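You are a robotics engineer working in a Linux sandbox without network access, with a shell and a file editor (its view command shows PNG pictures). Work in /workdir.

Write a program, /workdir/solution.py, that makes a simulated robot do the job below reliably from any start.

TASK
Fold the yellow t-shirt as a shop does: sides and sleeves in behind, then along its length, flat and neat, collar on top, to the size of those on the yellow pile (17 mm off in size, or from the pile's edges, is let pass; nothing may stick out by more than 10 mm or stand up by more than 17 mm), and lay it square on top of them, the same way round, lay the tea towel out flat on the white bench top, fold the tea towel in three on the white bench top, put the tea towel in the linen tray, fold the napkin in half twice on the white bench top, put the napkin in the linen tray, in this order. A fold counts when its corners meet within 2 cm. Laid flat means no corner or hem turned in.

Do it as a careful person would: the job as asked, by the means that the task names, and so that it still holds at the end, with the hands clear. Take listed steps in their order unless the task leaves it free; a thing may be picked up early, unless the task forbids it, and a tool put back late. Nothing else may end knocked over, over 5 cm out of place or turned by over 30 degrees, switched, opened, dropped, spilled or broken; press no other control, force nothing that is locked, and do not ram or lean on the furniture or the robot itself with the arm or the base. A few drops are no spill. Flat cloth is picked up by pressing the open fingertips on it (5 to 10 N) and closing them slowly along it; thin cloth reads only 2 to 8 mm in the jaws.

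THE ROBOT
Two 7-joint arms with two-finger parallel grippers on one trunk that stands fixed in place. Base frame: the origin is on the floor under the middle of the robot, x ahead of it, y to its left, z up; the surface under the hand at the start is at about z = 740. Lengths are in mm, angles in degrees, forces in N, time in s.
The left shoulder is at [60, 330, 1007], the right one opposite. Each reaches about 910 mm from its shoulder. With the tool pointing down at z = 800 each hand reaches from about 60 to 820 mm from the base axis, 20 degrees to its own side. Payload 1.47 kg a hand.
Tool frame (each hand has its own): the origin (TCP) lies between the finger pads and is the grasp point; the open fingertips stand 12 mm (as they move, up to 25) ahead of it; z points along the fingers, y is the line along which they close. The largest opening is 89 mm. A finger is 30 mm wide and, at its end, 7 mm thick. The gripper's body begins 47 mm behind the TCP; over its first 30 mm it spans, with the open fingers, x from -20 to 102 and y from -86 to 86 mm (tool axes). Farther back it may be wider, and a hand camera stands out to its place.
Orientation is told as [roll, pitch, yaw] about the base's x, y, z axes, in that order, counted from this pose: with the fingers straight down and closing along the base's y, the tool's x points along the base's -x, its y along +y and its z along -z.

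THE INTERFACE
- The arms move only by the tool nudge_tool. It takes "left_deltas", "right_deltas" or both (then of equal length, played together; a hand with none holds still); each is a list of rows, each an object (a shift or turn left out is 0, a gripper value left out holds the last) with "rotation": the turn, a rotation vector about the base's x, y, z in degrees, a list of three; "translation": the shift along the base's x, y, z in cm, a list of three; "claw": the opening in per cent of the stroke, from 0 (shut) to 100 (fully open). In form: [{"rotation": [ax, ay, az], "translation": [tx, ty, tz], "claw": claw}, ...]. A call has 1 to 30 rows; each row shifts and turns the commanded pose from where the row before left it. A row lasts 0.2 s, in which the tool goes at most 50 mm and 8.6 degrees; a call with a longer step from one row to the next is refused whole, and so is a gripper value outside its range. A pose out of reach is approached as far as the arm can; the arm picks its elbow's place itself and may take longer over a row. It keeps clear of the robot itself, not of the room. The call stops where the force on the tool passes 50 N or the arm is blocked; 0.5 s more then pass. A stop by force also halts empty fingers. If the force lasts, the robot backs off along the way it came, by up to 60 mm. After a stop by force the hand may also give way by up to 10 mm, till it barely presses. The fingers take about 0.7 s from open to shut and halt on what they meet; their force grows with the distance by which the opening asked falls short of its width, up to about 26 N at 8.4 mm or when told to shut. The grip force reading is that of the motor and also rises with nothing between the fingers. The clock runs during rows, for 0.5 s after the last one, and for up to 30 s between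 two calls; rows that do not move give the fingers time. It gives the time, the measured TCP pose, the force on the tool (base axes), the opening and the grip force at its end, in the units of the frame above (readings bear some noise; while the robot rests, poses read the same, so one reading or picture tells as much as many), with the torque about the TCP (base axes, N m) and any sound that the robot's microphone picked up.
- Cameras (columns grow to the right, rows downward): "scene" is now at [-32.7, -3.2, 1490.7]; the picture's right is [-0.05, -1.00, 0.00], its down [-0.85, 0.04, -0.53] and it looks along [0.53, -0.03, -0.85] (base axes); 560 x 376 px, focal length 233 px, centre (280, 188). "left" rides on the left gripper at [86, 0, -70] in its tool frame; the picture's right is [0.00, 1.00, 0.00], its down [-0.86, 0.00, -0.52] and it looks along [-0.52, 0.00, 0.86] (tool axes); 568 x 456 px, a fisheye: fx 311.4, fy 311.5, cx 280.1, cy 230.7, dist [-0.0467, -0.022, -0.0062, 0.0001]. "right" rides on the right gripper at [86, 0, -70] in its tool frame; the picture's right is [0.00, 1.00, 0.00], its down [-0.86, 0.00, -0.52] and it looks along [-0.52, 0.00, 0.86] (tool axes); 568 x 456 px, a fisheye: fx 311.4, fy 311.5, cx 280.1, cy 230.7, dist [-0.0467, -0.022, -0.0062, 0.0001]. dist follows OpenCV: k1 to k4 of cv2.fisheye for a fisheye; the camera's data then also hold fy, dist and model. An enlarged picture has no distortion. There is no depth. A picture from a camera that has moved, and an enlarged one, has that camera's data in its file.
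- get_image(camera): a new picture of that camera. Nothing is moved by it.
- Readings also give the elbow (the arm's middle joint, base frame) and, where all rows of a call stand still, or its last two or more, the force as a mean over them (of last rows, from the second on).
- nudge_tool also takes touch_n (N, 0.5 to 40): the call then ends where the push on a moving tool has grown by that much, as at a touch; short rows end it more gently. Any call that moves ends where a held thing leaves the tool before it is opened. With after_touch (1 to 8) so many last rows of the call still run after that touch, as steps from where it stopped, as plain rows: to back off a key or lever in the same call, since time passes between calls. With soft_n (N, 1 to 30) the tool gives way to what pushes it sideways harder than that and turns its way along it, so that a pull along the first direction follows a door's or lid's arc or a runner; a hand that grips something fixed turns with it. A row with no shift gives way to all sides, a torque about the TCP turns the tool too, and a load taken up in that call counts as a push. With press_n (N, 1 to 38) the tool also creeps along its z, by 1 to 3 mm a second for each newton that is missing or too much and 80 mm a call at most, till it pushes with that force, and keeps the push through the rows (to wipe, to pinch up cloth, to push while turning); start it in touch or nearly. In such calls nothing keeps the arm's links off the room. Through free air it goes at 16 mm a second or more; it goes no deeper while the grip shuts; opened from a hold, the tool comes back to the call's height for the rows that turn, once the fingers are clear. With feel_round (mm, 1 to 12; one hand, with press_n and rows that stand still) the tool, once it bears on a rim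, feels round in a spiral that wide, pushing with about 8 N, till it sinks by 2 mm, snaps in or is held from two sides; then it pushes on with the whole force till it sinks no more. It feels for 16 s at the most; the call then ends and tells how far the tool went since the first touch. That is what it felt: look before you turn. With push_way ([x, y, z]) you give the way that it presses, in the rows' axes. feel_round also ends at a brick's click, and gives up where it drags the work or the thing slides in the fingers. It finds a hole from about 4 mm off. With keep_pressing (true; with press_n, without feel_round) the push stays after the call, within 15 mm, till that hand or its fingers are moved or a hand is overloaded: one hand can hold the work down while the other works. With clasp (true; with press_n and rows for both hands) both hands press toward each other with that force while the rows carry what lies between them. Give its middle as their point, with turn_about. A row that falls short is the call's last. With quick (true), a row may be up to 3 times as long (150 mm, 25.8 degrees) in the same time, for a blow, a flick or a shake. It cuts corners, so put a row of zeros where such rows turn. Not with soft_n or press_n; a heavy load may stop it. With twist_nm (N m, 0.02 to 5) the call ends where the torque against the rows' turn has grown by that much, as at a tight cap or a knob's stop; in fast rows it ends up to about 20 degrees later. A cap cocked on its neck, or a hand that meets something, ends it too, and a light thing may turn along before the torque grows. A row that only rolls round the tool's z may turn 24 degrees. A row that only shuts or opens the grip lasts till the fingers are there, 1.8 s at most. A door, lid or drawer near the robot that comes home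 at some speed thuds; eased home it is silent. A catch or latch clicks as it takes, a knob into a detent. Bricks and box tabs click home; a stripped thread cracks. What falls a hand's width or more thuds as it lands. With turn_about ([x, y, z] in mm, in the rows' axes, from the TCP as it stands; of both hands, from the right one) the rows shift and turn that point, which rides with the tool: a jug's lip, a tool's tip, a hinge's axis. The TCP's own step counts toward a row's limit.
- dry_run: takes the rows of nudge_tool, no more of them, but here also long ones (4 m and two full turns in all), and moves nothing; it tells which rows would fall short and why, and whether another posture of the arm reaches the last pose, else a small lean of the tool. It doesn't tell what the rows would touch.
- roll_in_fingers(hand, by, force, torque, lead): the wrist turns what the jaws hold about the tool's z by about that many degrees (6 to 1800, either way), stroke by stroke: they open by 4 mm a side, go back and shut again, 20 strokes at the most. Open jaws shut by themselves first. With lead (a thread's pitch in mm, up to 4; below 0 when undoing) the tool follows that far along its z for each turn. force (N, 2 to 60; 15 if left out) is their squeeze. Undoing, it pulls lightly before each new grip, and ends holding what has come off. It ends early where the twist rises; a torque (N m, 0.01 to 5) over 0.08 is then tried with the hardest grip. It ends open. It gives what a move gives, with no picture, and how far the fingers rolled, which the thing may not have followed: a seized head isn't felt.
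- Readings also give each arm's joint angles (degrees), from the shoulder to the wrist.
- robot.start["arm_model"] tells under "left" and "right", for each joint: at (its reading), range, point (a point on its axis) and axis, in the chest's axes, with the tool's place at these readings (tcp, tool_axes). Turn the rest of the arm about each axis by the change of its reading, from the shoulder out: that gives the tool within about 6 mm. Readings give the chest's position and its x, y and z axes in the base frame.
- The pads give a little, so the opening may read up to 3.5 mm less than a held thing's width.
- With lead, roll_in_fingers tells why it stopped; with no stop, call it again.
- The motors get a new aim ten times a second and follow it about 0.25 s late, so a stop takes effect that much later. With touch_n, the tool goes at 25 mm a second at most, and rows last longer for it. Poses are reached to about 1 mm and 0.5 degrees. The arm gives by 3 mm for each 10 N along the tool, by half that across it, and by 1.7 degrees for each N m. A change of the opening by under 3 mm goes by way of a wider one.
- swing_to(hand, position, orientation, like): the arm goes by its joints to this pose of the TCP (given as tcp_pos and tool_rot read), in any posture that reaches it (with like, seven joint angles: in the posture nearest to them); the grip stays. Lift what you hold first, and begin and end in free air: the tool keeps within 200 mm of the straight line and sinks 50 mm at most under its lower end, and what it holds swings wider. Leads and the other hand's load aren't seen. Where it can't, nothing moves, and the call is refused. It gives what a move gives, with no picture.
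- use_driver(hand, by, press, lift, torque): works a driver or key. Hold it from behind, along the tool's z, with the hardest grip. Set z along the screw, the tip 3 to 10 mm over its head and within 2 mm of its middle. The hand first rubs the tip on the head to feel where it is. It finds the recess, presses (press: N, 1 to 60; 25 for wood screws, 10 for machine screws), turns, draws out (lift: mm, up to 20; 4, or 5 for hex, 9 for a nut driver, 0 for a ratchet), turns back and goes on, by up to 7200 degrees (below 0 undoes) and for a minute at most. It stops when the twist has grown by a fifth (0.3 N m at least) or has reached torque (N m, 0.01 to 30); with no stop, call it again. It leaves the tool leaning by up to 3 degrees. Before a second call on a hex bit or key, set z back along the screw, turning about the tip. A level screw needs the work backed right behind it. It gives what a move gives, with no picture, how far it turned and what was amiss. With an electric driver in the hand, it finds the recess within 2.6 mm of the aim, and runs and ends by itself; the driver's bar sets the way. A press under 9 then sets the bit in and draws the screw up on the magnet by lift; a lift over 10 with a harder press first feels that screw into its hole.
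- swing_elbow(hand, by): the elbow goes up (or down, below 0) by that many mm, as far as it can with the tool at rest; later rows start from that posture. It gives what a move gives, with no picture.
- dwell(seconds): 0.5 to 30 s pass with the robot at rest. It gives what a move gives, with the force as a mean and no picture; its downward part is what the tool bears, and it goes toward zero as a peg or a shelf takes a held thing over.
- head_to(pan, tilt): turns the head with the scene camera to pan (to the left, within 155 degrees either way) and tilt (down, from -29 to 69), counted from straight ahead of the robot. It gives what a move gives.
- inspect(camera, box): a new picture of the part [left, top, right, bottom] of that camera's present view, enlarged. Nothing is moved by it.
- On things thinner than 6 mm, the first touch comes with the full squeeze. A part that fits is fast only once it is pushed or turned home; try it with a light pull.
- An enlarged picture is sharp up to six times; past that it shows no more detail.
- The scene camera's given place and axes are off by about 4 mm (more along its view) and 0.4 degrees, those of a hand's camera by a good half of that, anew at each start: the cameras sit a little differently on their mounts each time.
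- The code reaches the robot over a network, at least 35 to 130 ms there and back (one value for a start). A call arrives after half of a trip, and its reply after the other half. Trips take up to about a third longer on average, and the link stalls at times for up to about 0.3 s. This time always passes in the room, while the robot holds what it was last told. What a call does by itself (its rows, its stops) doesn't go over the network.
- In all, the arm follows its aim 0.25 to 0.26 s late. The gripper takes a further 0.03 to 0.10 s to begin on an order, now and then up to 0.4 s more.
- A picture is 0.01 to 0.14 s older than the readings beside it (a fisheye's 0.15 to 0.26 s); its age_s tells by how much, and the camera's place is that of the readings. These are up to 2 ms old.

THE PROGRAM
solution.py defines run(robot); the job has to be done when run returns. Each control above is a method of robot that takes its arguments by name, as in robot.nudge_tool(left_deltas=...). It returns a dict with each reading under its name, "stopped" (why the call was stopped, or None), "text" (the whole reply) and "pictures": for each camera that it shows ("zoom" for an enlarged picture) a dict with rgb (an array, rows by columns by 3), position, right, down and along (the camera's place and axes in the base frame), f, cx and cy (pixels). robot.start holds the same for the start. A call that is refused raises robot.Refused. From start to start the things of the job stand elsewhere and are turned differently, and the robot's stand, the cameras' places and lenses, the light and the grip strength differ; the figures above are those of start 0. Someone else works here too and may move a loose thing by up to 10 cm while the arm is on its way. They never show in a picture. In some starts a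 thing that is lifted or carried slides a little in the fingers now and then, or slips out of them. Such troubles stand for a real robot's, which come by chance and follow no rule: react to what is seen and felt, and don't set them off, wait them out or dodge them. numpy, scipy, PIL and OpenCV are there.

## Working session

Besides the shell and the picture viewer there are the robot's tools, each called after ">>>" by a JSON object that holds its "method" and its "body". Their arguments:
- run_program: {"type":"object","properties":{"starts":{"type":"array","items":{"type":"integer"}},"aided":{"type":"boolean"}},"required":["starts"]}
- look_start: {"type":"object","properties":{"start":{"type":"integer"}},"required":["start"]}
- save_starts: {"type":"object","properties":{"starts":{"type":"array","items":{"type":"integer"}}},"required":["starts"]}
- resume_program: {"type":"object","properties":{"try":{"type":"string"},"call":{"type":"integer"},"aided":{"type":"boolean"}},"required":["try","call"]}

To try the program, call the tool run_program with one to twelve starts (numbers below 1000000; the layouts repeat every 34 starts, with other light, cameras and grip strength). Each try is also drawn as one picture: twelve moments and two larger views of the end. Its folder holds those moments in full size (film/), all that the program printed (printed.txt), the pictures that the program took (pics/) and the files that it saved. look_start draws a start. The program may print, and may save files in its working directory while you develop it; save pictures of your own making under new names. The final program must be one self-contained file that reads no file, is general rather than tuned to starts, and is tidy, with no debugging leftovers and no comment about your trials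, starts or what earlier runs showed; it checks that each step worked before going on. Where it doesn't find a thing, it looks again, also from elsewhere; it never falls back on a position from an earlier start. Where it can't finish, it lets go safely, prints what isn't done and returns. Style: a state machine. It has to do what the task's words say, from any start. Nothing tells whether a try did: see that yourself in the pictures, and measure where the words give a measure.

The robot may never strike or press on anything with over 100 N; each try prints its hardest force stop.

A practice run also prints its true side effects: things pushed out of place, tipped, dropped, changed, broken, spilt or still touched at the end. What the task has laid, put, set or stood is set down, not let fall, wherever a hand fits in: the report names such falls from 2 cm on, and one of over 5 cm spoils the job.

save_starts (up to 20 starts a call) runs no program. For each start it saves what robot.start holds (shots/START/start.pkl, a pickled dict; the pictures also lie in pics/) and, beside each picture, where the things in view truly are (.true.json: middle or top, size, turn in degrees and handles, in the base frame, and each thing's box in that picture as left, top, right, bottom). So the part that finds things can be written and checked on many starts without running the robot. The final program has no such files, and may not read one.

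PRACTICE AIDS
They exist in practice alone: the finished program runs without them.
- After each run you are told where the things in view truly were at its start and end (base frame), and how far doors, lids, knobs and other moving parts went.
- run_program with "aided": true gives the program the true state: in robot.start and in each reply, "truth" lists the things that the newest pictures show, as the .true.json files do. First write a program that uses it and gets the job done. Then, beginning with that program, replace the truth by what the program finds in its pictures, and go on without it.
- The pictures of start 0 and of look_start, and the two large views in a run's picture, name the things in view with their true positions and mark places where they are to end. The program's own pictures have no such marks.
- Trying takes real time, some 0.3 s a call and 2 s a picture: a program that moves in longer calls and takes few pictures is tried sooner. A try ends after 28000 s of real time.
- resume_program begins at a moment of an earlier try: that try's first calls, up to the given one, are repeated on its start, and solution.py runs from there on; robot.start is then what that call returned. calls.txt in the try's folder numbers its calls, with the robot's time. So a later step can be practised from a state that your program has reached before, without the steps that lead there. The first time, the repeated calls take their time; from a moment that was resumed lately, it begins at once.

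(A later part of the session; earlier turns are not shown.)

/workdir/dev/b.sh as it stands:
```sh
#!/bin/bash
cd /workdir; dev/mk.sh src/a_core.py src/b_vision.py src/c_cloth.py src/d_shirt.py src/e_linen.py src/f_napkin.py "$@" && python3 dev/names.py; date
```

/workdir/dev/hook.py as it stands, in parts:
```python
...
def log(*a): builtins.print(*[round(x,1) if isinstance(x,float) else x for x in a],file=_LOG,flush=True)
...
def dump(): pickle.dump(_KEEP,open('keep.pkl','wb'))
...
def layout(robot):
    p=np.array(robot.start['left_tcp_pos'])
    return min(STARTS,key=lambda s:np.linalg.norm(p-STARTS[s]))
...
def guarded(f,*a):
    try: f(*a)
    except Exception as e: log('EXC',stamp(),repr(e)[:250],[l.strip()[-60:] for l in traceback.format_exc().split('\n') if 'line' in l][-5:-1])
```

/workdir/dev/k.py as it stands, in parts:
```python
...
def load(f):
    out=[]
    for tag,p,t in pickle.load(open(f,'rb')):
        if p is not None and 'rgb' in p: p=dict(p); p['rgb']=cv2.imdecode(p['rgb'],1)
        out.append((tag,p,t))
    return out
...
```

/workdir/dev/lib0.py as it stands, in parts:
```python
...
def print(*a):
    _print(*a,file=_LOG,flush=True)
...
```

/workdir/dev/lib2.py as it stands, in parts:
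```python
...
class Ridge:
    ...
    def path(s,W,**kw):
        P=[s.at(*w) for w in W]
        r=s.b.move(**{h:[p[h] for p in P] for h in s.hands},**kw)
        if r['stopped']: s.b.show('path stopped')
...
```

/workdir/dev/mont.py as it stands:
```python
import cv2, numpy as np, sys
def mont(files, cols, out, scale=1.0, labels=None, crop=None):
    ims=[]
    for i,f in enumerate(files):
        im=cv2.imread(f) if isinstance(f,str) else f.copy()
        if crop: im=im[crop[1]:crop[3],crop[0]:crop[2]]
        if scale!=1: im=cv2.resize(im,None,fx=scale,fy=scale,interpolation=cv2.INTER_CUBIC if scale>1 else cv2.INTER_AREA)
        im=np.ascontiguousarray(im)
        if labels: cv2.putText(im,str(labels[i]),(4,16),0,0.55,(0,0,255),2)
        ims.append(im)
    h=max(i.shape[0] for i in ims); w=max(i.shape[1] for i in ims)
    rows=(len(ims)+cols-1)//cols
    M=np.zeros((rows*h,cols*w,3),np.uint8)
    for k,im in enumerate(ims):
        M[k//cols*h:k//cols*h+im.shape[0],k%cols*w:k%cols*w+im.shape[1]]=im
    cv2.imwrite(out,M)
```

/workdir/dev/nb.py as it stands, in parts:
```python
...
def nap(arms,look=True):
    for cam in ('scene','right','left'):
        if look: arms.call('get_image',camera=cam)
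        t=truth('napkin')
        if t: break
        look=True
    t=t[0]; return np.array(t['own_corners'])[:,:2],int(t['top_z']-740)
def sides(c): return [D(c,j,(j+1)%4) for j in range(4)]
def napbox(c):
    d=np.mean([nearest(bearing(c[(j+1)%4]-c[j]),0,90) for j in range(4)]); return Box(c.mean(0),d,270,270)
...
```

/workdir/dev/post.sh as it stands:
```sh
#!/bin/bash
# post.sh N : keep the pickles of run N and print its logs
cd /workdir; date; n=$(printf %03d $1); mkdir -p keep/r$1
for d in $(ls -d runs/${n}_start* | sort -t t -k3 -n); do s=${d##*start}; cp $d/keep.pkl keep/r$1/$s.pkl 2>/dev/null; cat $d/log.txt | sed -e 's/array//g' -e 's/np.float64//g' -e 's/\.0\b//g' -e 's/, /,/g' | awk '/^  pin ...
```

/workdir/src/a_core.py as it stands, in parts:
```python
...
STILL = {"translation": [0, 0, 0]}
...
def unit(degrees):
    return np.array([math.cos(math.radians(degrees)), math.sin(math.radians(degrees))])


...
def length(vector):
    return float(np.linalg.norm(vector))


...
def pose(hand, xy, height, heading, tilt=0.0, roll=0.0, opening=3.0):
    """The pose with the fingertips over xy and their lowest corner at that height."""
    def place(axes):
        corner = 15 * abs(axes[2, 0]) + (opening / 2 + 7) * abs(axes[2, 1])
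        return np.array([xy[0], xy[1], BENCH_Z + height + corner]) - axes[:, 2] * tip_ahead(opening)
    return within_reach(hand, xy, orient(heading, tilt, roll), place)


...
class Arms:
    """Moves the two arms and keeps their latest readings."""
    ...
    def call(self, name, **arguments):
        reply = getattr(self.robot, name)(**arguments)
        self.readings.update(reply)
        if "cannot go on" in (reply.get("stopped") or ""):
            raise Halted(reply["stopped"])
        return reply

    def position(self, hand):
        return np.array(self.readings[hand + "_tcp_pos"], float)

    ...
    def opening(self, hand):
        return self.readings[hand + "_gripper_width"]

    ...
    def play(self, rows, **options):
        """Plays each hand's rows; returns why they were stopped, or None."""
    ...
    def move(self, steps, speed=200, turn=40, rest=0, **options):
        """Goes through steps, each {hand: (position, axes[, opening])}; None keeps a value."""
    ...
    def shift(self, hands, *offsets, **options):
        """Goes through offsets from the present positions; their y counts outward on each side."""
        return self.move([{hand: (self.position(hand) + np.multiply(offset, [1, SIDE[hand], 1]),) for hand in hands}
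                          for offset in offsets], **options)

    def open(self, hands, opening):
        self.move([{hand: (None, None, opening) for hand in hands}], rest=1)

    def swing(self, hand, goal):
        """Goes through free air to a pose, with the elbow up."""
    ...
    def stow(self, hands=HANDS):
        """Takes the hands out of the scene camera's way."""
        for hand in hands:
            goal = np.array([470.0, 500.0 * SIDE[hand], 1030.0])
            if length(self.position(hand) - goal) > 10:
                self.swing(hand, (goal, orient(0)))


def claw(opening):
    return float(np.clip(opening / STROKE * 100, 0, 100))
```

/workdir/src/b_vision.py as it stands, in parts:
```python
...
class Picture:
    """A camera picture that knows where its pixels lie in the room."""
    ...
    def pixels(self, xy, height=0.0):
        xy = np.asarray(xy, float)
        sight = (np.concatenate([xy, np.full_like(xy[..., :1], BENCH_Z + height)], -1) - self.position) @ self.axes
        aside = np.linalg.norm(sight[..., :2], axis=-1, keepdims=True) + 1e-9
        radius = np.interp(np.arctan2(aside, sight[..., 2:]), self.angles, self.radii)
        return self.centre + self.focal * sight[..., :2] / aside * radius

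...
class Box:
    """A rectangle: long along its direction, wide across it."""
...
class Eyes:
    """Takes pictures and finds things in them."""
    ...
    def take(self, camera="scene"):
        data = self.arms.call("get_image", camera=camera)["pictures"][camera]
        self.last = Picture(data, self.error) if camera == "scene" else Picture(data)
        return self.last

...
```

```bash
cd /workdir; for d in $(ls -d runs/0{19,21,23,25,26}_start* 2>/dev/null); do f=$d/log.txt; [ -f $f ] && grep -q " slid" $f && { echo -n "${d#runs/} $(head -1 $f | grep -o -i -E 'half_[a-z]*=[-0-9.]*|napkin_[a-z]*=[-0-9.]*' | tr '\n' ' ')"; grep -A4 " slid" $f | grep -E "slid|pinch" | sed -e 's/\[[0-9]*\/[0-9]*\] //' | awk '/slid/{printf "%s ",$4;next}{printf "(%s %s)",$2,$3}'; echo; }; done
```

```text
019_start0 [[299, 
019_start10 [[282, 
019_start11 [[290, 
019_start12 [[281, 
019_start15 [[282, 
019_start17 [[288, 
019_start2 [[271, 
019_start21 [[281, 
019_start29 [[280, 
019_start3 [[282, 
019_start5 [[283, 
019_start8 [[291, 
025_start0 230x206 (Halted('stopped in)
025_start10 258x258 (l0.0 r0.0)(l0.2 r0.0)(l0.0 r0.0)
025_start11 268x268 (l1.6 r1.4)(l2.0 )
025_start12 262x255 (l0.1 r0.0)(l0.0 r0.0)(l0.0 r0.0)
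025_start15 264x263 (l0.0 r0.0)(l0.1 r0.0)(l0.1 r0.0)
025_start17 248x188 (l0.1 r0.0)(l0.0 r0.0)(l1.4 r0.0)
025_start2 267x268 (l1.5 r1.8)(l1.8 )(l2.2 )
025_start26 260x254 (l1.6 r0.0)(r2.0 )(l2.4 )
025_start29 254x240 (l0.0 r0.0)(l0.0 r0.0)(l0.2 r0.0)
025_start3 265x261 (l1.3 r0.1)(r1.5 )(l2.1 )
025_start5 263x256 (l0.0 r0.1)(l0.2 r0.0)(l0.0 r0.0)
025_start8 255x246 (l0.0 r0.0)(l0.0 r0.0)(l0.0 r0.0)
026_start0 148x297 (l2.3 r6.0)261x253 (l2.1 r1.5)(l2.0 )(l2.6 )
026_start10 147x297 (l2.8 r3.5)266x260 (l0.0 r0.1)(l0.0 r0.1)(l0.0 r0.0)
026_start11 161x293 (l0.4 r4.8)(l8.7 )269x269 (l1.4 r1.7)(l1.4 )(l2.6 )
026_start12 half_op=66 150x303 (l3.5 r3.9)252x250 (l0.0 r1.4)(l0.1 )(l1.3 )
026_start15 147x306 (l4.5 r13.2)268x269 (l1.9 r2.2)(l2.4 r1.8)
026_start17 half_op=78 146x294 (l2.8 r11.0)265x80 (l1.5 r1.6)
026_start2 152x300 (l2.1 r3.1)261x263 (l1.6 r0.0)(r1.8 )stopped 
026_start26 144x300 (l4.9 r5.6)269x269 (l0.1 r1.6)(l1.5 )(l2.3 )
026_start29 apex_op=60 (r4.3 )(r3.1 )(l6.0 )153x296 (l3.3 r5.8)269x269 (l1.6 r1.7)(l2.3 )(l2.7 )
026_start3 147x297 (l8.8 r2.5)262x252 (l0.0 r0.0)(l0.0 r0.0)(l0.0 r0.0)
026_start5 third_lift=75 (r4.9 )(r2.9 )(l6.9 )159x297 (l6.7 r13.5)268x268 (l1.9 r1.6)(l2.7 )(l2.5 )
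026_start8 apex_op=44 (r4.0 )(r3.0 )(l7.3 )144x297 (l2.4 r10.0)267x268 (l0.0 r0.0)(l0.3 r0.0)(l0.0 r0.1)
```

```bash
cd /workdir; cat > dev/e17.py <<'E'
V={0:dict(op=88),1:dict(op=88,pace=16),2:dict(op=80,pace=12,force=8.5),3:dict(pace=16),4:dict(pace=34),5:dict(off=7),7:dict(off=14),9:dict(op=88,force=3.5,pace=12),
   10:dict(twist=30),12:dict(shove=1),18:dict(turn=25),23:dict(wait=6)}
def trial(arms,xy,heading,op=72,pace=9,force=6.5,off=0,twist=0,shove=0,turn=0,wait=0):
    h='right'; xy=xy+unit(heading+90)*off; heading+=turn-twist/2
    at=lambda z:{h:(*pose(h,xy,z,heading,0,0,op),op)}
    if length(arms.position(h)-at(60)[h][0])>260: arms.swing(h,at(70)[h])
    arms.move([at(60)],rest=2); arms.move([at(4)],speed=130,rest=2)
    ws=np.linspace(op,5.6,round((op-4)/pace)+1); n=len(ws)-1
    rows=[{"translation":[*unit(heading+90)*shove*(op-5.6)/2/n/10,-0.01],"claw":claw(w),"rotation":[0,0,twist/n]} for w in ws[1:]]
    rows=rows[:3]+[{"translation":[0,0,-0.01]}]*wait+rows[3:]
    arms.play({h:[STILL]*7+rows+[{"translation":[0,0,-0.01]}]},press_n=force); f=arms.readings['right_ft_force'][2]
    arms.play({h:[STILL,{"claw":0},STILL]},press_n=2.4); w=arms.opening(h)
    arms.move([{h:(arms.position(h)+[0,0,6],None,22)}],rest=1); arms.shift([h],(0,0,50))
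    return w,f
def job(arms,v):
    arms.call('head_to',pan=-20,tilt=58); eyes=Eyes(arms); arms.stow(['right']); c,_=nap(arms); b=napbox(c); out=[]
    for k,(along,left,hd) in enumerate(((0,113,-90),(0,-113,-90),(113,0,0))):
        w,f=trial(arms,b.at(along,left),b.direction+hd,**v); TAG[0]=f't{k}'; eyes.take('right'); c,t=nap(arms,False); out.append(f'w{w} f{f} top{t} {sides(c)}')
        b=Box(c.mean(0),b.direction,270,270)
    log(' ',' | '.join(out))
def run(robot):
    L=layout(robot); log('L',L,V[L]); guarded(job,Arms(robot),V[L]); dump()
E
dev/b.sh dev/hook.py dev/nb.py dev/e17.py
```

```text
built
undefined fetch_napkin in prepare
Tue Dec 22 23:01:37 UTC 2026
```

>>> {"method": "run_program", "body": {"starts": [0,1,2,3,4,5,7,9,10,12,18,23], "aided": true}}

```text
start 0: the program ran to its end; ended at 48 s after 25 calls; force stops 0; side effects: none; picture: runs/033_start0/film.png
truly, at the start (base frame, mm): yellow t-shirt middle [456.0, 120.0, 742.0], its own corners (two of the hem, then the upper outer ends) [[225.0, 287.0, 742.0], [225.0, -46.0, 742.0], [571.0, -132.0, 743.0], [571.0, 372.0, 743.0]], the middle of its top edge [659.0, 120.0, 742.0], 100% lying open; tea towel middle [357.0, 483.0, 758.0], its own corners [[300.0, 550.0, 741.0], [388.0, 618.0, 752.0], [407.0, 367.0, 741.0], [280.0, 355.0, 741.0]], 28% lying open; white bench top top [565.0, 120.0, 740.0], turned 90.0 degrees; tray top [602.0, 702.0, 745.0], turned -95.0 degrees; napkin middle [387.0, -344.0, 740.0], its own corners [[219.0, -254.0, 740.0], [298.0, -513.0, 740.0], [555.0, -432.0, 740.0], [478.0, -177.0, 740.0]], 100% lying open; linen tray middle [602.0, 702.0, 755.0], turned -95.0 degrees; folded yellow t-shirt middle [632.0, -317.0, 771.0], turned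 -88.0 degrees; folded yellow t-shirt middle [637.0, -310.0, 750.0], turned -91.0 degrees
truly, at the end (base frame, mm): yellow t-shirt middle [456.0, 120.0, 742.0], its own corners (two of the hem, then the upper outer ends) [[225.0, 287.0, 742.0], [225.0, -46.0, 742.0], [571.0, -132.0, 743.0], [571.0, 372.0, 743.0]], the middle of its top edge [659.0, 120.0, 742.0], 100% lying open; tea towel middle [357.0, 483.0, 758.0], its own corners [[300.0, 550.0, 741.0], [388.0, 618.0, 752.0], [407.0, 367.0, 741.0], [280.0, 355.0, 741.0]], 28% lying open; white bench top top [565.0, 120.0, 740.0], turned 90.0 degrees; tray top [602.0, 702.0, 745.0], turned -95.0 degrees; napkin middle [389.0, -339.0, 743.0], its own corners [[260.0, -238.0, 740.0], [345.0, -492.0, 740.0], [515.0, -441.0, 740.0], [445.0, -192.0, 740.0]], 71% lying open; folded yellow t-shirt middle [639.0, -312.0, 771.0], turned -89.0 degrees; folded yellow t-shirt middle [642.0, -306.0, 750.0], turned -92.0 degrees; linen tray middle [602.0, 702.0, 755.0], turned -95.0 degrees

start 1: the program ran to its end; ended at 47 s after 25 calls; force stops 0; side effects: none; picture: runs/033_start1/film.png
truly, at the start (base frame, mm): yellow t-shirt middle [456.0, -30.0, 742.0], its own corners (two of the hem, then the upper outer ends) [[225.0, 137.0, 742.0], [225.0, -196.0, 742.0], [571.0, -282.0, 743.0], [571.0, 223.0, 743.0]], the middle of its top edge [659.0, -30.0, 742.0], 100% lying open; tea towel middle [357.0, 333.0, 758.0], its own corners [[300.0, 400.0, 741.0], [387.0, 468.0, 752.0], [407.0, 217.0, 741.0], [280.0, 205.0, 741.0]], 28% lying open; white bench top top [565.0, -30.0, 740.0], turned 90.0 degrees; tray top [652.0, 369.0, 745.0], turned -4.0 degrees; napkin middle [384.0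, -475.0, 740.0], its own corners [[239.0, -351.0, 740.0], [260.0, -620.0, 740.0], [529.0, -599.0, 740.0], [508.0, -330.0, 740.0]], 100% lying open; linen tray middle [652.0, 369.0, 755.0], turned -4.0 degrees
truly, at the end (base frame, mm): yellow t-shirt middle [456.0, -30.0, 742.0], its own corners (two of the hem, then the upper outer ends) [[225.0, 137.0, 742.0], [225.0, -196.0, 742.0], [571.0, -282.0, 743.0], [571.0, 223.0, 743.0]], the middle of its top edge [659.0, -30.0, 742.0], 100% lying open; tea towel middle [357.0, 333.0, 758.0], its own corners [[300.0, 400.0, 741.0], [387.0, 468.0, 752.0], [407.0, 217.0, 741.0], [280.0, 205.0, 741.0]], 28% lying open; white bench top top [565.0, -30.0, 740.0], turned 90.0 degrees; tray top [652.0, 369.0, 745.0], turned -4.0 degrees; napkin middle [388.0, -460.0, 741.0], its own corners [[269.0, -350.0, 740.0], [324.0, -602.0, 740.0], [512.0, -555.0, 740.0], [449.0, -317.0, 740.0]], 68% lying open; folded yellow t-shirt middle [772.0, -317.0, 771.0], turned -68.0 degrees; folded yellow t-shirt middle [775.0, -309.0, 750.0], turned -71.0 degrees; linen tray middle [652.0, 369.0, 755.0], turned -4.0 degrees

start 2: the program ran to its end; ended at 44 s after 25 calls; force stops 0; side effects: none; picture: runs/033_start2/film.png
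truly, at the start (base frame, mm): yellow t-shirt middle [456.0, 70.0, 742.0], its own corners (two of the hem, then the upper outer ends) [[224.0, 237.0, 742.0], [225.0, -96.0, 742.0], [571.0, -182.0, 743.0], [571.0, 323.0, 743.0]], the middle of its top edge [659.0, 70.0, 742.0], 100% lying open; tea towel middle [357.0, 433.0, 758.0], its own corners [[300.0, 500.0, 741.0], [387.0, 568.0, 752.0], [407.0, 317.0, 741.0], [280.0, 305.0, 741.0]], 28% lying open; white bench top top [565.0, 70.0, 740.0], turned 90.0 degrees; tray top [704.0, 574.0, 745.0], turned -97.0 degrees; napkin middle [363.0, -372.0, 740.0], its own corners [[196.0, -280.0, 740.0], [271.0, -539.0, 740.0], [530.0, -464.0, 740.0], [455.0, -205.0, 740.0]], 100% lying open; linen tray middle [704.0, 574.0, 755.0], turned -97.0 degrees; folded yellow t-shirt middle [754.0, -271.0, 771.0], turned -101.0 degrees; folded yellow t-shirt middle [761.0, -266.0, 750.0], turned -104.0 degrees
truly, at the end (base frame, mm): yellow t-shirt middle [456.0, 70.0, 742.0], its own corners (two of the hem, then the upper outer ends) [[224.0, 237.0, 742.0], [225.0, -96.0, 742.0], [571.0, -182.0, 743.0], [571.0, 323.0, 743.0]], the middle of its top edge [659.0, 70.0, 742.0], 100% lying open; tea towel middle [357.0, 433.0, 758.0], its own corners [[300.0, 500.0, 741.0], [387.0, 568.0, 752.0], [407.0, 317.0, 741.0], [280.0, 305.0, 741.0]], 28% lying open; white bench top top [565.0, 70.0, 740.0], turned 90.0 degrees; tray top [704.0, 574.0, 745.0], turned -97.0 degrees; napkin middle [367.0, -368.0, 744.0], its own corners [[240.0, -265.0, 740.0], [319.0, -518.0, 740.0], [491.0, -473.0, 740.0], [422.0, -218.0, 740.0]], 71% lying open; folded yellow t-shirt middle [754.0, -271.0, 771.0], turned -101.0 degrees; folded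 yellow t-shirt middle [761.0, -266.0, 750.0], turned -104.0 degrees; linen tray middle [704.0, 574.0, 755.0], turned -97.0 degrees

start 3: the program ran to its end; ended at 47 s after 25 calls; force stops 0; side effects: none; picture: runs/033_start3/film.png
truly, at the start (base frame, mm): yellow t-shirt middle [456.0, 20.0, 742.0], its own corners (two of the hem, then the upper outer ends) [[224.0, 187.0, 742.0], [225.0, -146.0, 742.0], [571.0, -232.0, 743.0], [571.0, 273.0, 743.0]], the middle of its top edge [659.0, 20.0, 742.0], 100% lying open; tea towel middle [357.0, 383.0, 758.0], its own corners [[300.0, 450.0, 741.0], [387.0, 518.0, 752.0], [407.0, 267.0, 741.0], [280.0, 255.0, 741.0]], 28% lying open; white bench top top [565.0, 20.0, 740.0], turned 90.0 degrees; tray top [746.0, 478.0, 745.0], turned 84.0 degrees; napkin middle [367.0, -411.0, 740.0], its own corners [[239.0, -269.0, 740.0], [226.0, -539.0, 740.0], [495.0, -552.0, 740.0], [509.0, -283.0, 740.0]], 100% lying open; folded yellow t-shirt middle [645.0, -354.0, 771.0], turned -90.0 degrees; folded yellow t-shirt middle [651.0, -348.0, 750.0], turned -93.0 degrees
truly, at the end (base frame, mm): yellow t-shirt middle [456.0, 20.0, 742.0], its own corners (two of the hem, then the upper outer ends) [[224.0, 187.0, 742.0], [225.0, -146.0, 742.0], [571.0, -232.0, 743.0], [571.0, 273.0, 743.0]], the middle of its top edge [659.0, 20.0, 742.0], 100% lying open; tea towel middle [357.0, 383.0, 758.0], its own corners [[300.0, 450.0, 741.0], [387.0, 518.0, 752.0], [407.0, 267.0, 741.0], [280.0, 255.0, 741.0]], 28% lying open; white bench top top [565.0, 20.0, 740.0], turned 90.0 degrees; napkin middle [375.0, -420.0, 741.0], its own corners [[319.0, -262.0, 740.0], [242.0, -517.0, 740.0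], [433.0, -574.0, 740.0], [506.0, -338.0, 740.0]], 74% lying open; folded yellow t-shirt middle [645.0, -354.0, 771.0], turned -90.0 degrees; folded yellow t-shirt middle [651.0, -348.0, 750.0], turned -93.0 degrees

start 4: the program ran to its end; ended at 42 s after 25 calls; force stops 0; side effects: none; picture: runs/033_start4/film.png
truly, at the start (base frame, mm): yellow t-shirt middle [506.0, -30.0, 742.0], its own corners (two of the hem, then the upper outer ends) [[275.0, 137.0, 742.0], [275.0, -196.0, 742.0], [621.0, -282.0, 743.0], [621.0, 223.0, 743.0]], the middle of its top edge [709.0, -30.0, 742.0], 100% lying open; tea towel middle [407.0, 333.0, 758.0], its own corners [[350.0, 400.0, 741.0], [437.0, 468.0, 752.0], [457.0, 217.0, 741.0], [330.0, 205.0, 741.0]], 28% lying open; white bench top top [615.0, -30.0, 740.0], turned 90.0 degrees; tray top [683.0, 450.0, 745.0], turned -74.0 degrees; napkin middle [413.0, -451.0, 740.0], its own corners [[283.0, -311.0, 740.0], [273.0, -581.0, 740.0], [543.0, -591.0, 740.0], [553.0, -321.0, 740.0]], 100% lying open; folded yellow t-shirt middle [828.0, -337.0, 771.0], turned -99.0 degrees; folded yellow t-shirt middle [834.0, -332.0, 750.0], turned -101.0 degrees
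truly, at the end (base frame, mm): yellow t-shirt middle [506.0, -30.0, 742.0], its own corners (two of the hem, then the upper outer ends) [[275.0, 137.0, 742.0], [275.0, -196.0, 742.0], [621.0, -282.0, 743.0], [621.0, 223.0, 743.0]], the middle of its top edge [709.0, -30.0, 742.0], 100% lying open; tea towel middle [407.0, 333.0, 758.0], its own corners [[350.0, 400.0, 741.0], [437.0, 468.0, 752.0], [457.0, 217.0, 741.0], [330.0, 205.0, 741.0]], 28% lying open; white bench top top [615.0, -30.0, 740.0], turned 90.0 degrees; napkin middle [419.0, -452.0, 740.0], its own corners [[363.0, -298.0, 740.0], [292.0, -554.0, 740.0], [480.0, -604.0, 740.0], [544.0, -367.0, 740.0]], 73% lying open; folded yellow t-shirt middle [828.0, -337.0, 771.0], turned -99.0 degrees; folded yellow t-shirt middle [834.0, -332.0, 750.0], turned -101.0 degrees

start 5: the program ran to its end; ended at 56 s after 25 calls; force stops 0; side effects: none; picture: runs/033_start5/film.png
truly, at the start (base frame, mm): yellow t-shirt middle [456.0, 20.0, 742.0], its own corners (two of the hem, then the upper outer ends) [[224.0, 187.0, 742.0], [225.0, -146.0, 742.0], [571.0, -232.0, 743.0], [571.0, 273.0, 743.0]], the middle of its top edge [659.0, 20.0, 742.0], 100% lying open; tea towel middle [357.0, 383.0, 758.0], its own corners [[300.0, 450.0, 741.0], [387.0, 518.0, 752.0], [407.0, 267.0, 741.0], [280.0, 255.0, 741.0]], 28% lying open; white bench top top [565.0, 20.0, 740.0], turned 90.0 degrees; tray top [640.0, 499.0, 745.0], turned 96.0 degrees; napkin middle [375.0, -413.0, 740.0], its own corners [[243.0, -275.0, 740.0], [238.0, -545.0, 740.0], [508.0, -550.0, 740.0], [513.0, -280.0, 740.0]], 100% lying open; linen tray middle [640.0, 499.0, 755.0], turned 96.0 degrees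; folded yellow t-shirt middle [794.0, -233.0, 771.0], turned -95.0 degrees
truly, at the end (base frame, mm): yellow t-shirt middle [456.0, 20.0, 742.0], its own corners (two of the hem, then the upper outer ends) [[224.0, 187.0, 742.0], [225.0, -146.0, 742.0], [571.0, -232.0, 743.0], [571.0, 273.0, 743.0]], the middle of its top edge [659.0, 20.0, 742.0], 100% lying open; tea towel middle [357.0, 383.0, 758.0], its own corners [[300.0, 450.0, 741.0], [387.0, 518.0, 752.0], [407.0, 267.0, 741.0], [280.0, 255.0, 741.0]], 28% lying open; white bench top top [565.0, 20.0, 740.0], turned 90.0 degrees; tray top [640.0, 499.0, 745.0], turned 96.0 degrees; napkin middle [389.0, -395.0, 740.0], its own corners [[263.0, -291.0, 740.0], [321.0, -534.0, 740.0], [515.0, -491.0, 740.0], [461.0, -262.0, 740.0]], 69% lying open; linen tray middle [640.0, 499.0, 755.0], turned 96.0 degrees; folded yellow t-shirt middle [794.0, -233.0, 771.0], turned -95.0 degrees; folded yellow t-shirt middle [800.0, -227.0, 750.0], turned -98.0 degrees

start 7: the program ran to its end; ended at 43 s after 25 calls; force stops 0; side effects: none; picture: runs/033_start7/film.png
truly, at the start (base frame, mm): yellow t-shirt middle [456.0, 70.0, 742.0], its own corners (two of the hem, then the upper outer ends) [[225.0, 237.0, 742.0], [225.0, -96.0, 742.0], [571.0, -182.0, 743.0], [571.0, 322.0, 743.0]], the middle of its top edge [659.0, 70.0, 742.0], 100% lying open; tea towel middle [357.0, 433.0, 758.0], its own corners [[300.0, 500.0, 741.0], [388.0, 568.0, 752.0], [407.0, 317.0, 741.0], [280.0, 305.0, 741.0]], 28% lying open; white bench top top [565.0, 70.0, 740.0], turned 90.0 degrees; tray top [726.0, 598.0, 745.0], turned 84.0 degrees; napkin middle [359.0, -361.0, 740.0], its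 own corners [[248.0, -206.0, 740.0], [204.0, -472.0, 740.0], [470.0, -516.0, 740.0], [514.0, -250.0, 740.0]], 100% lying open
truly, at the end (base frame, mm): yellow t-shirt middle [456.0, 70.0, 742.0], its own corners (two of the hem, then the upper outer ends) [[225.0, 237.0, 742.0], [225.0, -96.0, 742.0], [571.0, -182.0, 743.0], [571.0, 322.0, 743.0]], the middle of its top edge [659.0, 70.0, 742.0], 100% lying open; tea towel middle [357.0, 433.0, 758.0], its own corners [[300.0, 500.0, 741.0], [388.0, 568.0, 752.0], [407.0, 317.0, 741.0], [280.0, 305.0, 741.0]], 28% lying open; white bench top top [565.0, 70.0, 740.0], turned 90.0 degrees; tray top [726.0, 598.0, 745.0], turned 84.0 degrees; napkin middle [366.0, -356.0, 740.0], its own corners [[298.0, -202.0, 740.0], [240.0, -465.0, 740.0], [425.0, -505.0, 740.0], [486.0, -256.0, 740.0]], 74% lying open; folded yellow t-shirt middle [639.0, -356.0, 771.0], turned -81.0 degrees; folded yellow t-shirt middle [644.0, -349.0, 750.0], turned -84.0 degrees

start 9: the program ran to its end; ended at 50 s after 25 calls; force stops 0; side effects: none; picture: runs/033_start9/film.png
truly, at the start (base frame, mm): yellow t-shirt middle [456.0, 70.0, 742.0], its own corners (two of the hem, then the upper outer ends) [[224.0, 237.0, 742.0], [225.0, -96.0, 742.0], [571.0, -182.0, 743.0], [571.0, 323.0, 743.0]], the middle of its top edge [659.0, 70.0, 742.0], 100% lying open; tea towel middle [357.0, 433.0, 758.0], its own corners [[300.0, 500.0, 741.0], [387.0, 568.0, 752.0], [407.0, 317.0, 741.0], [280.0, 305.0, 741.0]], 28% lying open; white bench top top [565.0, 70.0, 740.0], turned 90.0 degrees; tray top [742.0, 691.0, 745.0], turned 101.0 degrees; napkin middle [345.0, -375.0, 740.0], its own corners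 [[186.0, -269.0, 740.0], [239.0, -534.0, 740.0], [504.0, -481.0, 740.0], [451.0, -216.0, 740.0]], 100% lying open
truly, at the end (base frame, mm): yellow t-shirt middle [456.0, 70.0, 742.0], its own corners (two of the hem, then the upper outer ends) [[224.0, 237.0, 742.0], [225.0, -96.0, 742.0], [571.0, -182.0, 743.0], [571.0, 323.0, 743.0]], the middle of its top edge [659.0, 70.0, 742.0], 100% lying open; tea towel middle [357.0, 433.0, 758.0], its own corners [[300.0, 500.0, 741.0], [387.0, 568.0, 752.0], [407.0, 317.0, 741.0], [280.0, 305.0, 741.0]], 28% lying open; white bench top top [565.0, 70.0, 740.0], turned 90.0 degrees; napkin middle [368.0, -372.0, 740.0], its own corners [[253.0, -263.0, 740.0], [313.0, -512.0, 740.0], [492.0, -435.0, 740.0], [442.0, -262.0, 740.0]], 61% lying open; folded yellow t-shirt middle [767.0, -292.0, 771.0], turned -113.0 degrees; folded yellow t-shirt middle [774.0, -289.0, 750.0], turned -116.0 degrees

start 10: the program ran to its end; ended at 41 s after 25 calls; force stops 0; side effects: none; picture: runs/033_start10/film.png
truly, at the start (base frame, mm): yellow t-shirt middle [456.0, 70.0, 742.0], its own corners (two of the hem, then the upper outer ends) [[224.0, 237.0, 742.0], [225.0, -96.0, 742.0], [571.0, -182.0, 743.0], [571.0, 323.0, 743.0]], the middle of its top edge [659.0, 70.0, 742.0], 100% lying open; tea towel middle [357.0, 433.0, 758.0], its own corners [[300.0, 500.0, 741.0], [387.0, 568.0, 752.0], [407.0, 317.0, 741.0], [280.0, 305.0, 741.0]], 28% lying open; white bench top top [565.0, 70.0, 740.0], turned 90.0 degrees; tray top [679.0, 525.0, 745.0], turned -21.0 degrees; napkin middle [334.0, -362.0, 740.0], its own corners [[187.0, -241.0, 740.0], [213.0, -509.0, 740.0], [482.0, -483.0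, 740.0], [455.0, -214.0, 740.0]], 100% lying open; linen tray middle [679.0, 525.0, 755.0], turned -21.0 degrees
truly, at the end (base frame, mm): yellow t-shirt middle [456.0, 70.0, 742.0], its own corners (two of the hem, then the upper outer ends) [[224.0, 237.0, 742.0], [225.0, -96.0, 742.0], [571.0, -182.0, 743.0], [571.0, 323.0, 743.0]], the middle of its top edge [659.0, 70.0, 742.0], 100% lying open; tea towel middle [357.0, 433.0, 758.0], its own corners [[300.0, 500.0, 741.0], [387.0, 568.0, 752.0], [407.0, 317.0, 741.0], [280.0, 305.0, 741.0]], 28% lying open; white bench top top [565.0, 70.0, 740.0], turned 90.0 degrees; tray top [679.0, 525.0, 745.0], turned -21.0 degrees; napkin middle [355.0, -359.0, 742.0], its own corners [[215.0, -288.0, 740.0], [336.0, -524.0, 740.0], [492.0, -407.0, 740.0], [396.0, -207.0, 740.0]], 68% lying open; folded yellow t-shirt middle [709.0, -313.0, 771.0], turned -80.0 degrees; folded yellow t-shirt middle [713.0, -306.0, 750.0], turned -82.0 degrees; linen tray middle [679.0, 525.0, 755.0], turned -21.0 degrees

start 12: the program ran to its end; ended at 42 s after 25 calls; force stops 0; side effects: none; picture: runs/033_start12/film.png
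truly, at the start (base frame, mm): yellow t-shirt middle [456.0, 70.0, 742.0], its own corners (two of the hem, then the upper outer ends) [[224.0, 237.0, 742.0], [225.0, -96.0, 742.0], [571.0, -182.0, 743.0], [571.0, 323.0, 743.0]], the middle of its top edge [659.0, 70.0, 742.0], 100% lying open; tea towel middle [357.0, 433.0, 758.0], its own corners [[300.0, 500.0, 741.0], [387.0, 568.0, 752.0], [407.0, 317.0, 741.0], [280.0, 305.0, 741.0]], 28% lying open; white bench top top [565.0, 70.0, 740.0], turned 90.0 degrees; tray top [727.0, 635.0, 745.0], turned -5.0 degrees; napkin middle [365.0, -383.0, 740.0], its own corners [[220.0, -259.0, 740.0], [241.0, -528.0, 740.0], [510.0, -507.0, 740.0], [489.0, -238.0, 740.0]], 100% lying open; folded yellow t-shirt middle [730.0, -322.0, 771.0], turned -56.0 degrees; linen tray middle [727.0, 635.0, 755.0], turned -5.0 degrees; folded yellow t-shirt middle [731.0, -314.0, 750.0], turned -59.0 degrees
truly, at the end (base frame, mm): yellow t-shirt middle [456.0, 70.0, 742.0], its own corners (two of the hem, then the upper outer ends) [[224.0, 237.0, 742.0], [225.0, -96.0, 742.0], [571.0, -182.0, 743.0], [571.0, 323.0, 743.0]], the middle of its top edge [659.0, 70.0, 742.0], 100% lying open; tea towel middle [357.0, 433.0, 758.0], its own corners [[300.0, 500.0, 741.0], [387.0, 568.0, 752.0], [407.0, 317.0, 741.0], [280.0, 305.0, 741.0]], 28% lying open; white bench top top [565.0, 70.0, 740.0], turned 90.0 degrees; tray top [727.0, 635.0, 745.0], turned -5.0 degrees; napkin middle [404.0, -376.0, 743.0], its own corners [[296.0, -250.0, 743.0], [324.0, -515.0, 740.0], [506.0, -507.0, 740.0], [492.0, -240.0, 740.0]], 74% lying open; folded yellow t-shirt middle [730.0, -322.0, 771.0], turned -56.0 degrees; folded yellow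 t-shirt middle [731.0, -314.0, 750.0], turned -59.0 degrees; linen tray middle [727.0, 635.0, 755.0], turned -5.0 degrees

start 18: the program ran to its end; ended at 54 s after 25 calls; force stops 0; side effects: none; picture: runs/033_start18/film.png
truly, at the start (base frame, mm): yellow t-shirt middle [456.0, 70.0, 742.0], its own corners (two of the hem, then the upper outer ends) [[224.0, 237.0, 742.0], [225.0, -96.0, 742.0], [571.0, -182.0, 743.0], [571.0, 323.0, 743.0]], the middle of its top edge [659.0, 70.0, 742.0], 100% lying open; tea towel middle [357.0, 433.0, 758.0], its own corners [[300.0, 500.0, 741.0], [387.0, 568.0, 752.0], [407.0, 317.0, 741.0], [280.0, 305.0, 741.0]], 28% lying open; white bench top top [565.0, 70.0, 740.0], turned 90.0 degrees; tray top [827.0, 401.0, 745.0], turned 88.0 degrees; napkin middle [399.0, -359.0, 740.0], its own corners [[246.0, -245.0, 740.0], [285.0, -512.0, 740.0], [552.0, -473.0, 740.0], [513.0, -206.0, 740.0]], 100% lying open
truly, at the end (base frame, mm): yellow t-shirt middle [456.0, 70.0, 742.0], its own corners (two of the hem, then the upper outer ends) [[224.0, 237.0, 742.0], [225.0, -96.0, 742.0], [571.0, -182.0, 743.0], [571.0, 323.0, 743.0]], the middle of its top edge [659.0, 70.0, 742.0], 100% lying open; tea towel middle [357.0, 433.0, 758.0], its own corners [[300.0, 500.0, 741.0], [387.0, 568.0, 752.0], [407.0, 317.0, 741.0], [280.0, 305.0, 741.0]], 28% lying open; white bench top top [565.0, 70.0, 740.0], turned 90.0 degrees; tray top [827.0, 401.0, 745.0], turned 88.0 degrees; napkin middle [419.0, -358.0, 743.0], its own corners [[317.0, -218.0, 750.0], [335.0, -483.0, 740.0], [544.0, -464.0, 740.0], [516.0, -251.0, 740.0]], 71% lying open; folded yellow t-shirt middle [767.0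, -300.0, 771.0], turned -115.0 degrees; folded yellow t-shirt middle [775.0, -297.0, 750.0], turned -117.0 degrees

start 23: the program ran to its end; ended at 59 s after 25 calls; force stops 0; side effects: none; picture: runs/033_start23/film.png
truly, at the start (base frame, mm): yellow t-shirt middle [456.0, 70.0, 742.0], its own corners (two of the hem, then the upper outer ends) [[225.0, 237.0, 742.0], [225.0, -96.0, 742.0], [571.0, -182.0, 743.0], [571.0, 322.0, 743.0]], the middle of its top edge [659.0, 70.0, 742.0], 100% lying open; tea towel middle [357.0, 433.0, 758.0], its own corners [[300.0, 500.0, 741.0], [388.0, 568.0, 752.0], [407.0, 317.0, 741.0], [280.0, 305.0, 741.0]], 28% lying open; white bench top top [565.0, 70.0, 740.0], turned 90.0 degrees; tray top [743.0, 610.0, 745.0], turned -86.0 degrees; napkin middle [367.0, -362.0, 740.0], its own corners [[225.0, -234.0, 740.0], [239.0, -504.0, 740.0], [509.0, -490.0, 740.0], [495.0, -220.0, 740.0]], 100% lying open
truly, at the end (base frame, mm): yellow t-shirt middle [456.0, 70.0, 742.0], its own corners (two of the hem, then the upper outer ends) [[225.0, 237.0, 742.0], [225.0, -96.0, 742.0], [571.0, -182.0, 743.0], [571.0, 322.0, 743.0]], the middle of its top edge [659.0, 70.0, 742.0], 100% lying open; tea towel middle [357.0, 433.0, 758.0], its own corners [[300.0, 500.0, 741.0], [388.0, 568.0, 752.0], [407.0, 317.0, 741.0], [280.0, 305.0, 741.0]], 28% lying open; white bench top top [565.0, 70.0, 740.0], turned 90.0 degrees; tray top [743.0, 610.0, 745.0], turned -86.0 degrees; napkin middle [392.0, -359.0, 740.0], its own corners [[299.0, -227.0, 740.0], [305.0, -491.0, 740.0], [503.0, -457.0, 740.0], [492.0, -265.0, 740.0]], 66% lying open; folded yellow t-shirt middle [733.0, -270.0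, 771.0], turned -97.0 degrees; folded yellow t-shirt middle [739.0, -265.0, 750.0], turned -100.0 degrees
```

```bash
cd /workdir; dev/post.sh 33 | sed -e 's/\[[0-9]*\/[0-9]*\] //' | cut -c1-170
```

```text
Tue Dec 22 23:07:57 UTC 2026

L 0 {'op': 88}
  STOP  nudge_tool stopped in row 3 (right hand): the held thing left the tool; the commanded pose is now the measured one
  w0 f8.7 top21 [269,269,260,176] | w2 f6.9 top17 [268,176,258,191] | w0 f5.5 top17 [268,177,259,191]

L 1 {'op': 88,'pace': 16}
  w0 f5.8 top0 [270,268,264,171] | w0.1 f5.6 top4 [256,184,264,182] | w0 f6.8 top8 [258,194,246,183]

L 2 {'op': 80,'pace': 12,'force': 8.5}
  STOP t1 nudge_tool stopped in row 10 (right hand): the held thing left the tool; the commanded pose is now the measured one
  w1.5 f18.4 top15 [269,267,265,175] | w1.3 f11.9 top35 [266,175,265,189] | w0.3 f0.4 top35 [265,178,264,188]

L 3 {'pace': 16}
  w0.1 f9.8 top0 [269,268,262,194] | w0 f8.2 top0 [266,195,264,201] | w1.1 f7.7 top12 [266,199,247,202]

L 4 {'pace': 34}
  w0.1 f7.7 top0 [268,268,262,182] | w0 f7.3 top0 [266,190,263,190] | w0 f7.5 top7 [266,195,245,194]

L 5 {'off': 7}
  w0 f9.4 top0 [268,270,262,184] | w0 f7.5 top0 [247,190,262,197] | w0 f6.8 top0 [250,199,235,200]

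L 7 {'off': 14}
  STOP t1 nudge_tool stopped in row 9 (right hand): the held thing left the tool; the commanded pose is now the measured one
  w0 f6.7 top0 [270,269,258,188] | w0.2 f6.3 top0 [269,189,256,196] | w0 f0.9 top0 [269,189,256,196]

L 9 {'op': 88,'force': 3.5,'pace': 12}
  STOP  nudge_tool stopped in row 14 (right hand): the held thing left the tool; the commanded pose is now the measured one
  STOP t0 nudge_tool stopped in row 3 (right hand): the held thing left the tool; the commanded pose is now the measured one
  w0 f2 top0 [268,266,268,179] | w0 f4.8 top0 [258,182,268,187] | w0 f4.7 top0 [256,195,180,189]

L 10 {'twist': 30}
  w0.2 f4.1 top5 [264,268,268,181] | w0 f6.2 top3 [264,178,267,197] | w1.7 f7.5 top20 [265,195,222,198]

L 12 {'shove': 1}
  w0.1 f5.7 top0 [270,268,267,188] | w1.7 f5.4 top24 [266,177,267,197] | w0 f7.2 top23 [266,182,267,196]

L 18 {'turn': 25}
  w0.2 f8.7 top10 [270,270,268,196] | w1.9 f8.1 top17 [265,198,269,205] | w0 f8.2 top25 [266,210,215,202]

L 23 {'wait': 6}
  w0 f11.5 top0 [269,268,264,185] | w0 f5.3 top0 [264,193,265,194] | w0 f6.2 top0 [264,201,192,197]
```

```bash
cd /workdir; ls runs/032_start0/film | tr '\n' ' '; grep -n "STOP" runs/032_start0/log.txt | cut -c1-60; cat runs/032_start0/printed.txt | head; python3 - <<'E'
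import cv2,glob,numpy as np
fs=sorted(glob.glob('/workdir/runs/032_start0/film/*.png')); print(len(fs))
ims=[cv2.resize(cv2.imread(f),(640,440)) for f in fs[5:9]]
cv2.imwrite('/workdir/view/a.png',np.vstack([np.hstack(ims[:2]),np.hstack(ims[2:])]))
E
```

```text
00_0s.png 01_7s.png 02_9s.png 03_14s.png 04_21s.png 05_27s.png 06_39s.png 07_45s.png 08_58s.png 09_66s.png 10_80s.png 11_85s.png 4:  STOP [48/171] slid swing_to stopped (right hand): the fo
12
```

View /workdir/view/a.png

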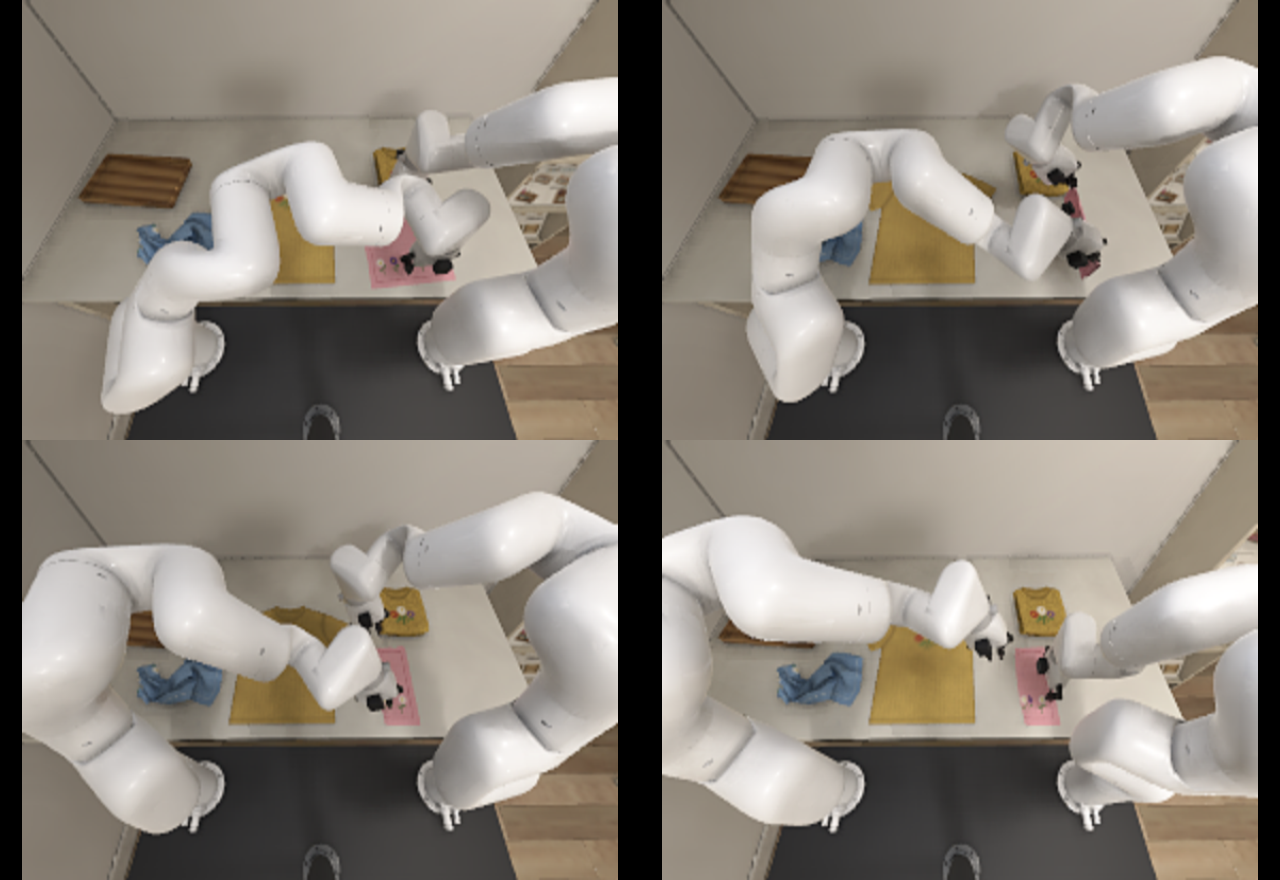

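```bash
cd /workdir; cat dev/k.py | head -30; cat > dev/t9.py <<'E'
import sys; sys.path.insert(0,'/workdir/dev')
from k import *
exec(''.join(open(f'/workdir/src/{n}.py').read() for n in('a_core','b_vision')))
for s in (2,7,9,18,23,28,29,31):
    K=load(f'keep/r32/{s}.pkl'); fr=295 if s==31 else 195
    for tag,p,tr in K:
        if tag in('quart:r',):
            P=Picture(p); xs=np.arange(fr+14,fr-22,-2.)
            for ys in ((-670,-560),(-470,-420)):
                px=P.pixels(np.stack(np.meshgrid(xs,np.linspace(*ys,9)),-1)).astype(np.float32)
                print(s,ys[0],np.median(cv2.remap(P.rgb[...,2],px[...,0],px[...,1],cv2.INTER_LINEAR),axis=0).astype(int))
    for tag,p,tr in K:
        if tag=='brink:r': print('    z',[c[2] for c in [t for t in tr if t['name']=='napkin'][0]['own_corners']],[c[0] for c in [t for t in tr if t['name']=='napkin'][0]['own_corners']])
print(np.arange(14,-22,-2))
E
python3 dev/t9.py
```

```text
import pickle,cv2,numpy as np,glob,sys
sys.path.insert(0,'/workdir/dev'); sys.path.insert(0,'/workdir/src')
from mont import mont
def load(f):
    out=[]
    for tag,p,t in pickle.load(open(f,'rb')):
        if p is not None and 'rgb' in p: p=dict(p); p['rgb']=cv2.imdecode(p['rgb'],1)
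        out.append((tag,p,t))
    return out
def show(ims,cols,scale=1,labels=None): mont([np.ascontiguousarray(i[...,::-1]) for i in ims],cols,'/workdir/view/a.png',scale=scale,labels=labels)
2 -670 [244 245 245 244 244 244 243 244 244 241 213 161 139 136 136 136 135 135]
2 -470 [228 228 229 228 228 229 229 230 231 230 207 125  44  28  29  29  29  30]
    z [730.0, 733.0, 741.0, 740.0] [157.0, 158.0, 425.0, 423.0]
7 -670 [184 184 184 184 184 183 183 182 183 184 184 160 123 119 119 115 113 114]
7 -470 [173 173 173 173 173 172 172 173 173 175 173 125  44  16  19  19  19  20]
    z [733.0, 734.0, 740.0, 740.0] [161.0, 158.0, 425.0, 427.0]
9 -670 [254 254 254 254 253 254 255 254 254 254 249 223 177 154 146 154 164 157]
9 -470 [246 246 246 247 246 245 246 245 246 248 242 190 101  38  27  27  27  27]
    z [729.0, 729.0, 741.0, 740.0] [162.0, 159.0, 426.0, 429.0]
    z [708.0, 706.0, 741.0, 740.0] [162.0, 161.0, 409.0, 411.0]
18 -670 [219 218 218 219 218 218 218 218 220 213 168 150 139 131 152 153 140 139]
18 -470 [212 212 211 211 211 211 212 212 216 210 113  27  27  28  28  28  28  30]
    z [717.0, 721.0, 741.0, 740.0] [157.0, 156.0, 418.0, 416.0]
    z [695.0, 698.0, 741.0, 740.0] [164.0, 162.0, 404.0, 401.0]
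23 -670 [241 240 240 240 240 240 239 239 240 241 240 216 169 150 149 149 150 152]
23 -470 [228 227 226 227 227 226 227 226 226 228 229 190  95  33  29  28  29  30]
    z [735.0, 736.0, 740.0, 740.0] [165.0, 162.0, 431.0, 434.0]
28 -670 [202 201 201 200 200 200 200 201 200 201 201 194 159 118 111 111 111 111]
28 -470 [204 205 204 204 203 204 204 203 203 204 206 193 122  41  24  26  26  26]
    z [731.0, 736.0, 740.0, 740.0] [162.0, 164.0, 432.0, 428.0]
29 -670 [181 181 181 180 181 180 180 179 179 179 171 115 100 104 101  98  97  98]
29 -470 [175 175 175 175 175 175 175 175 175 177 170  92  20  21  22  21  22  22]
    z [732.0, 733.0, 740.0, 740.0] [163.0, 162.0, 429.0, 429.0]
31 -670 [168 171 171 173 173 175 175 177 188 192 203 176 145 138 142 146 151 154]
31 -470 [177 178 179 179 179 181 183 184 185 190 185 117  38  41  32  42  58  56]
    z [712.0, 732.0, 740.0, 740.0] [257.0, 267.0, 455.0, 309.0]
    z [740.0, 740.0, 759.0, 725.0] [317.0, 353.0, 378.0, 249.0]
[ 14  12  10   8   6   4   2   0  -2  -4  -6  -8 -10 -12 -14 -16 -18 -20]
```

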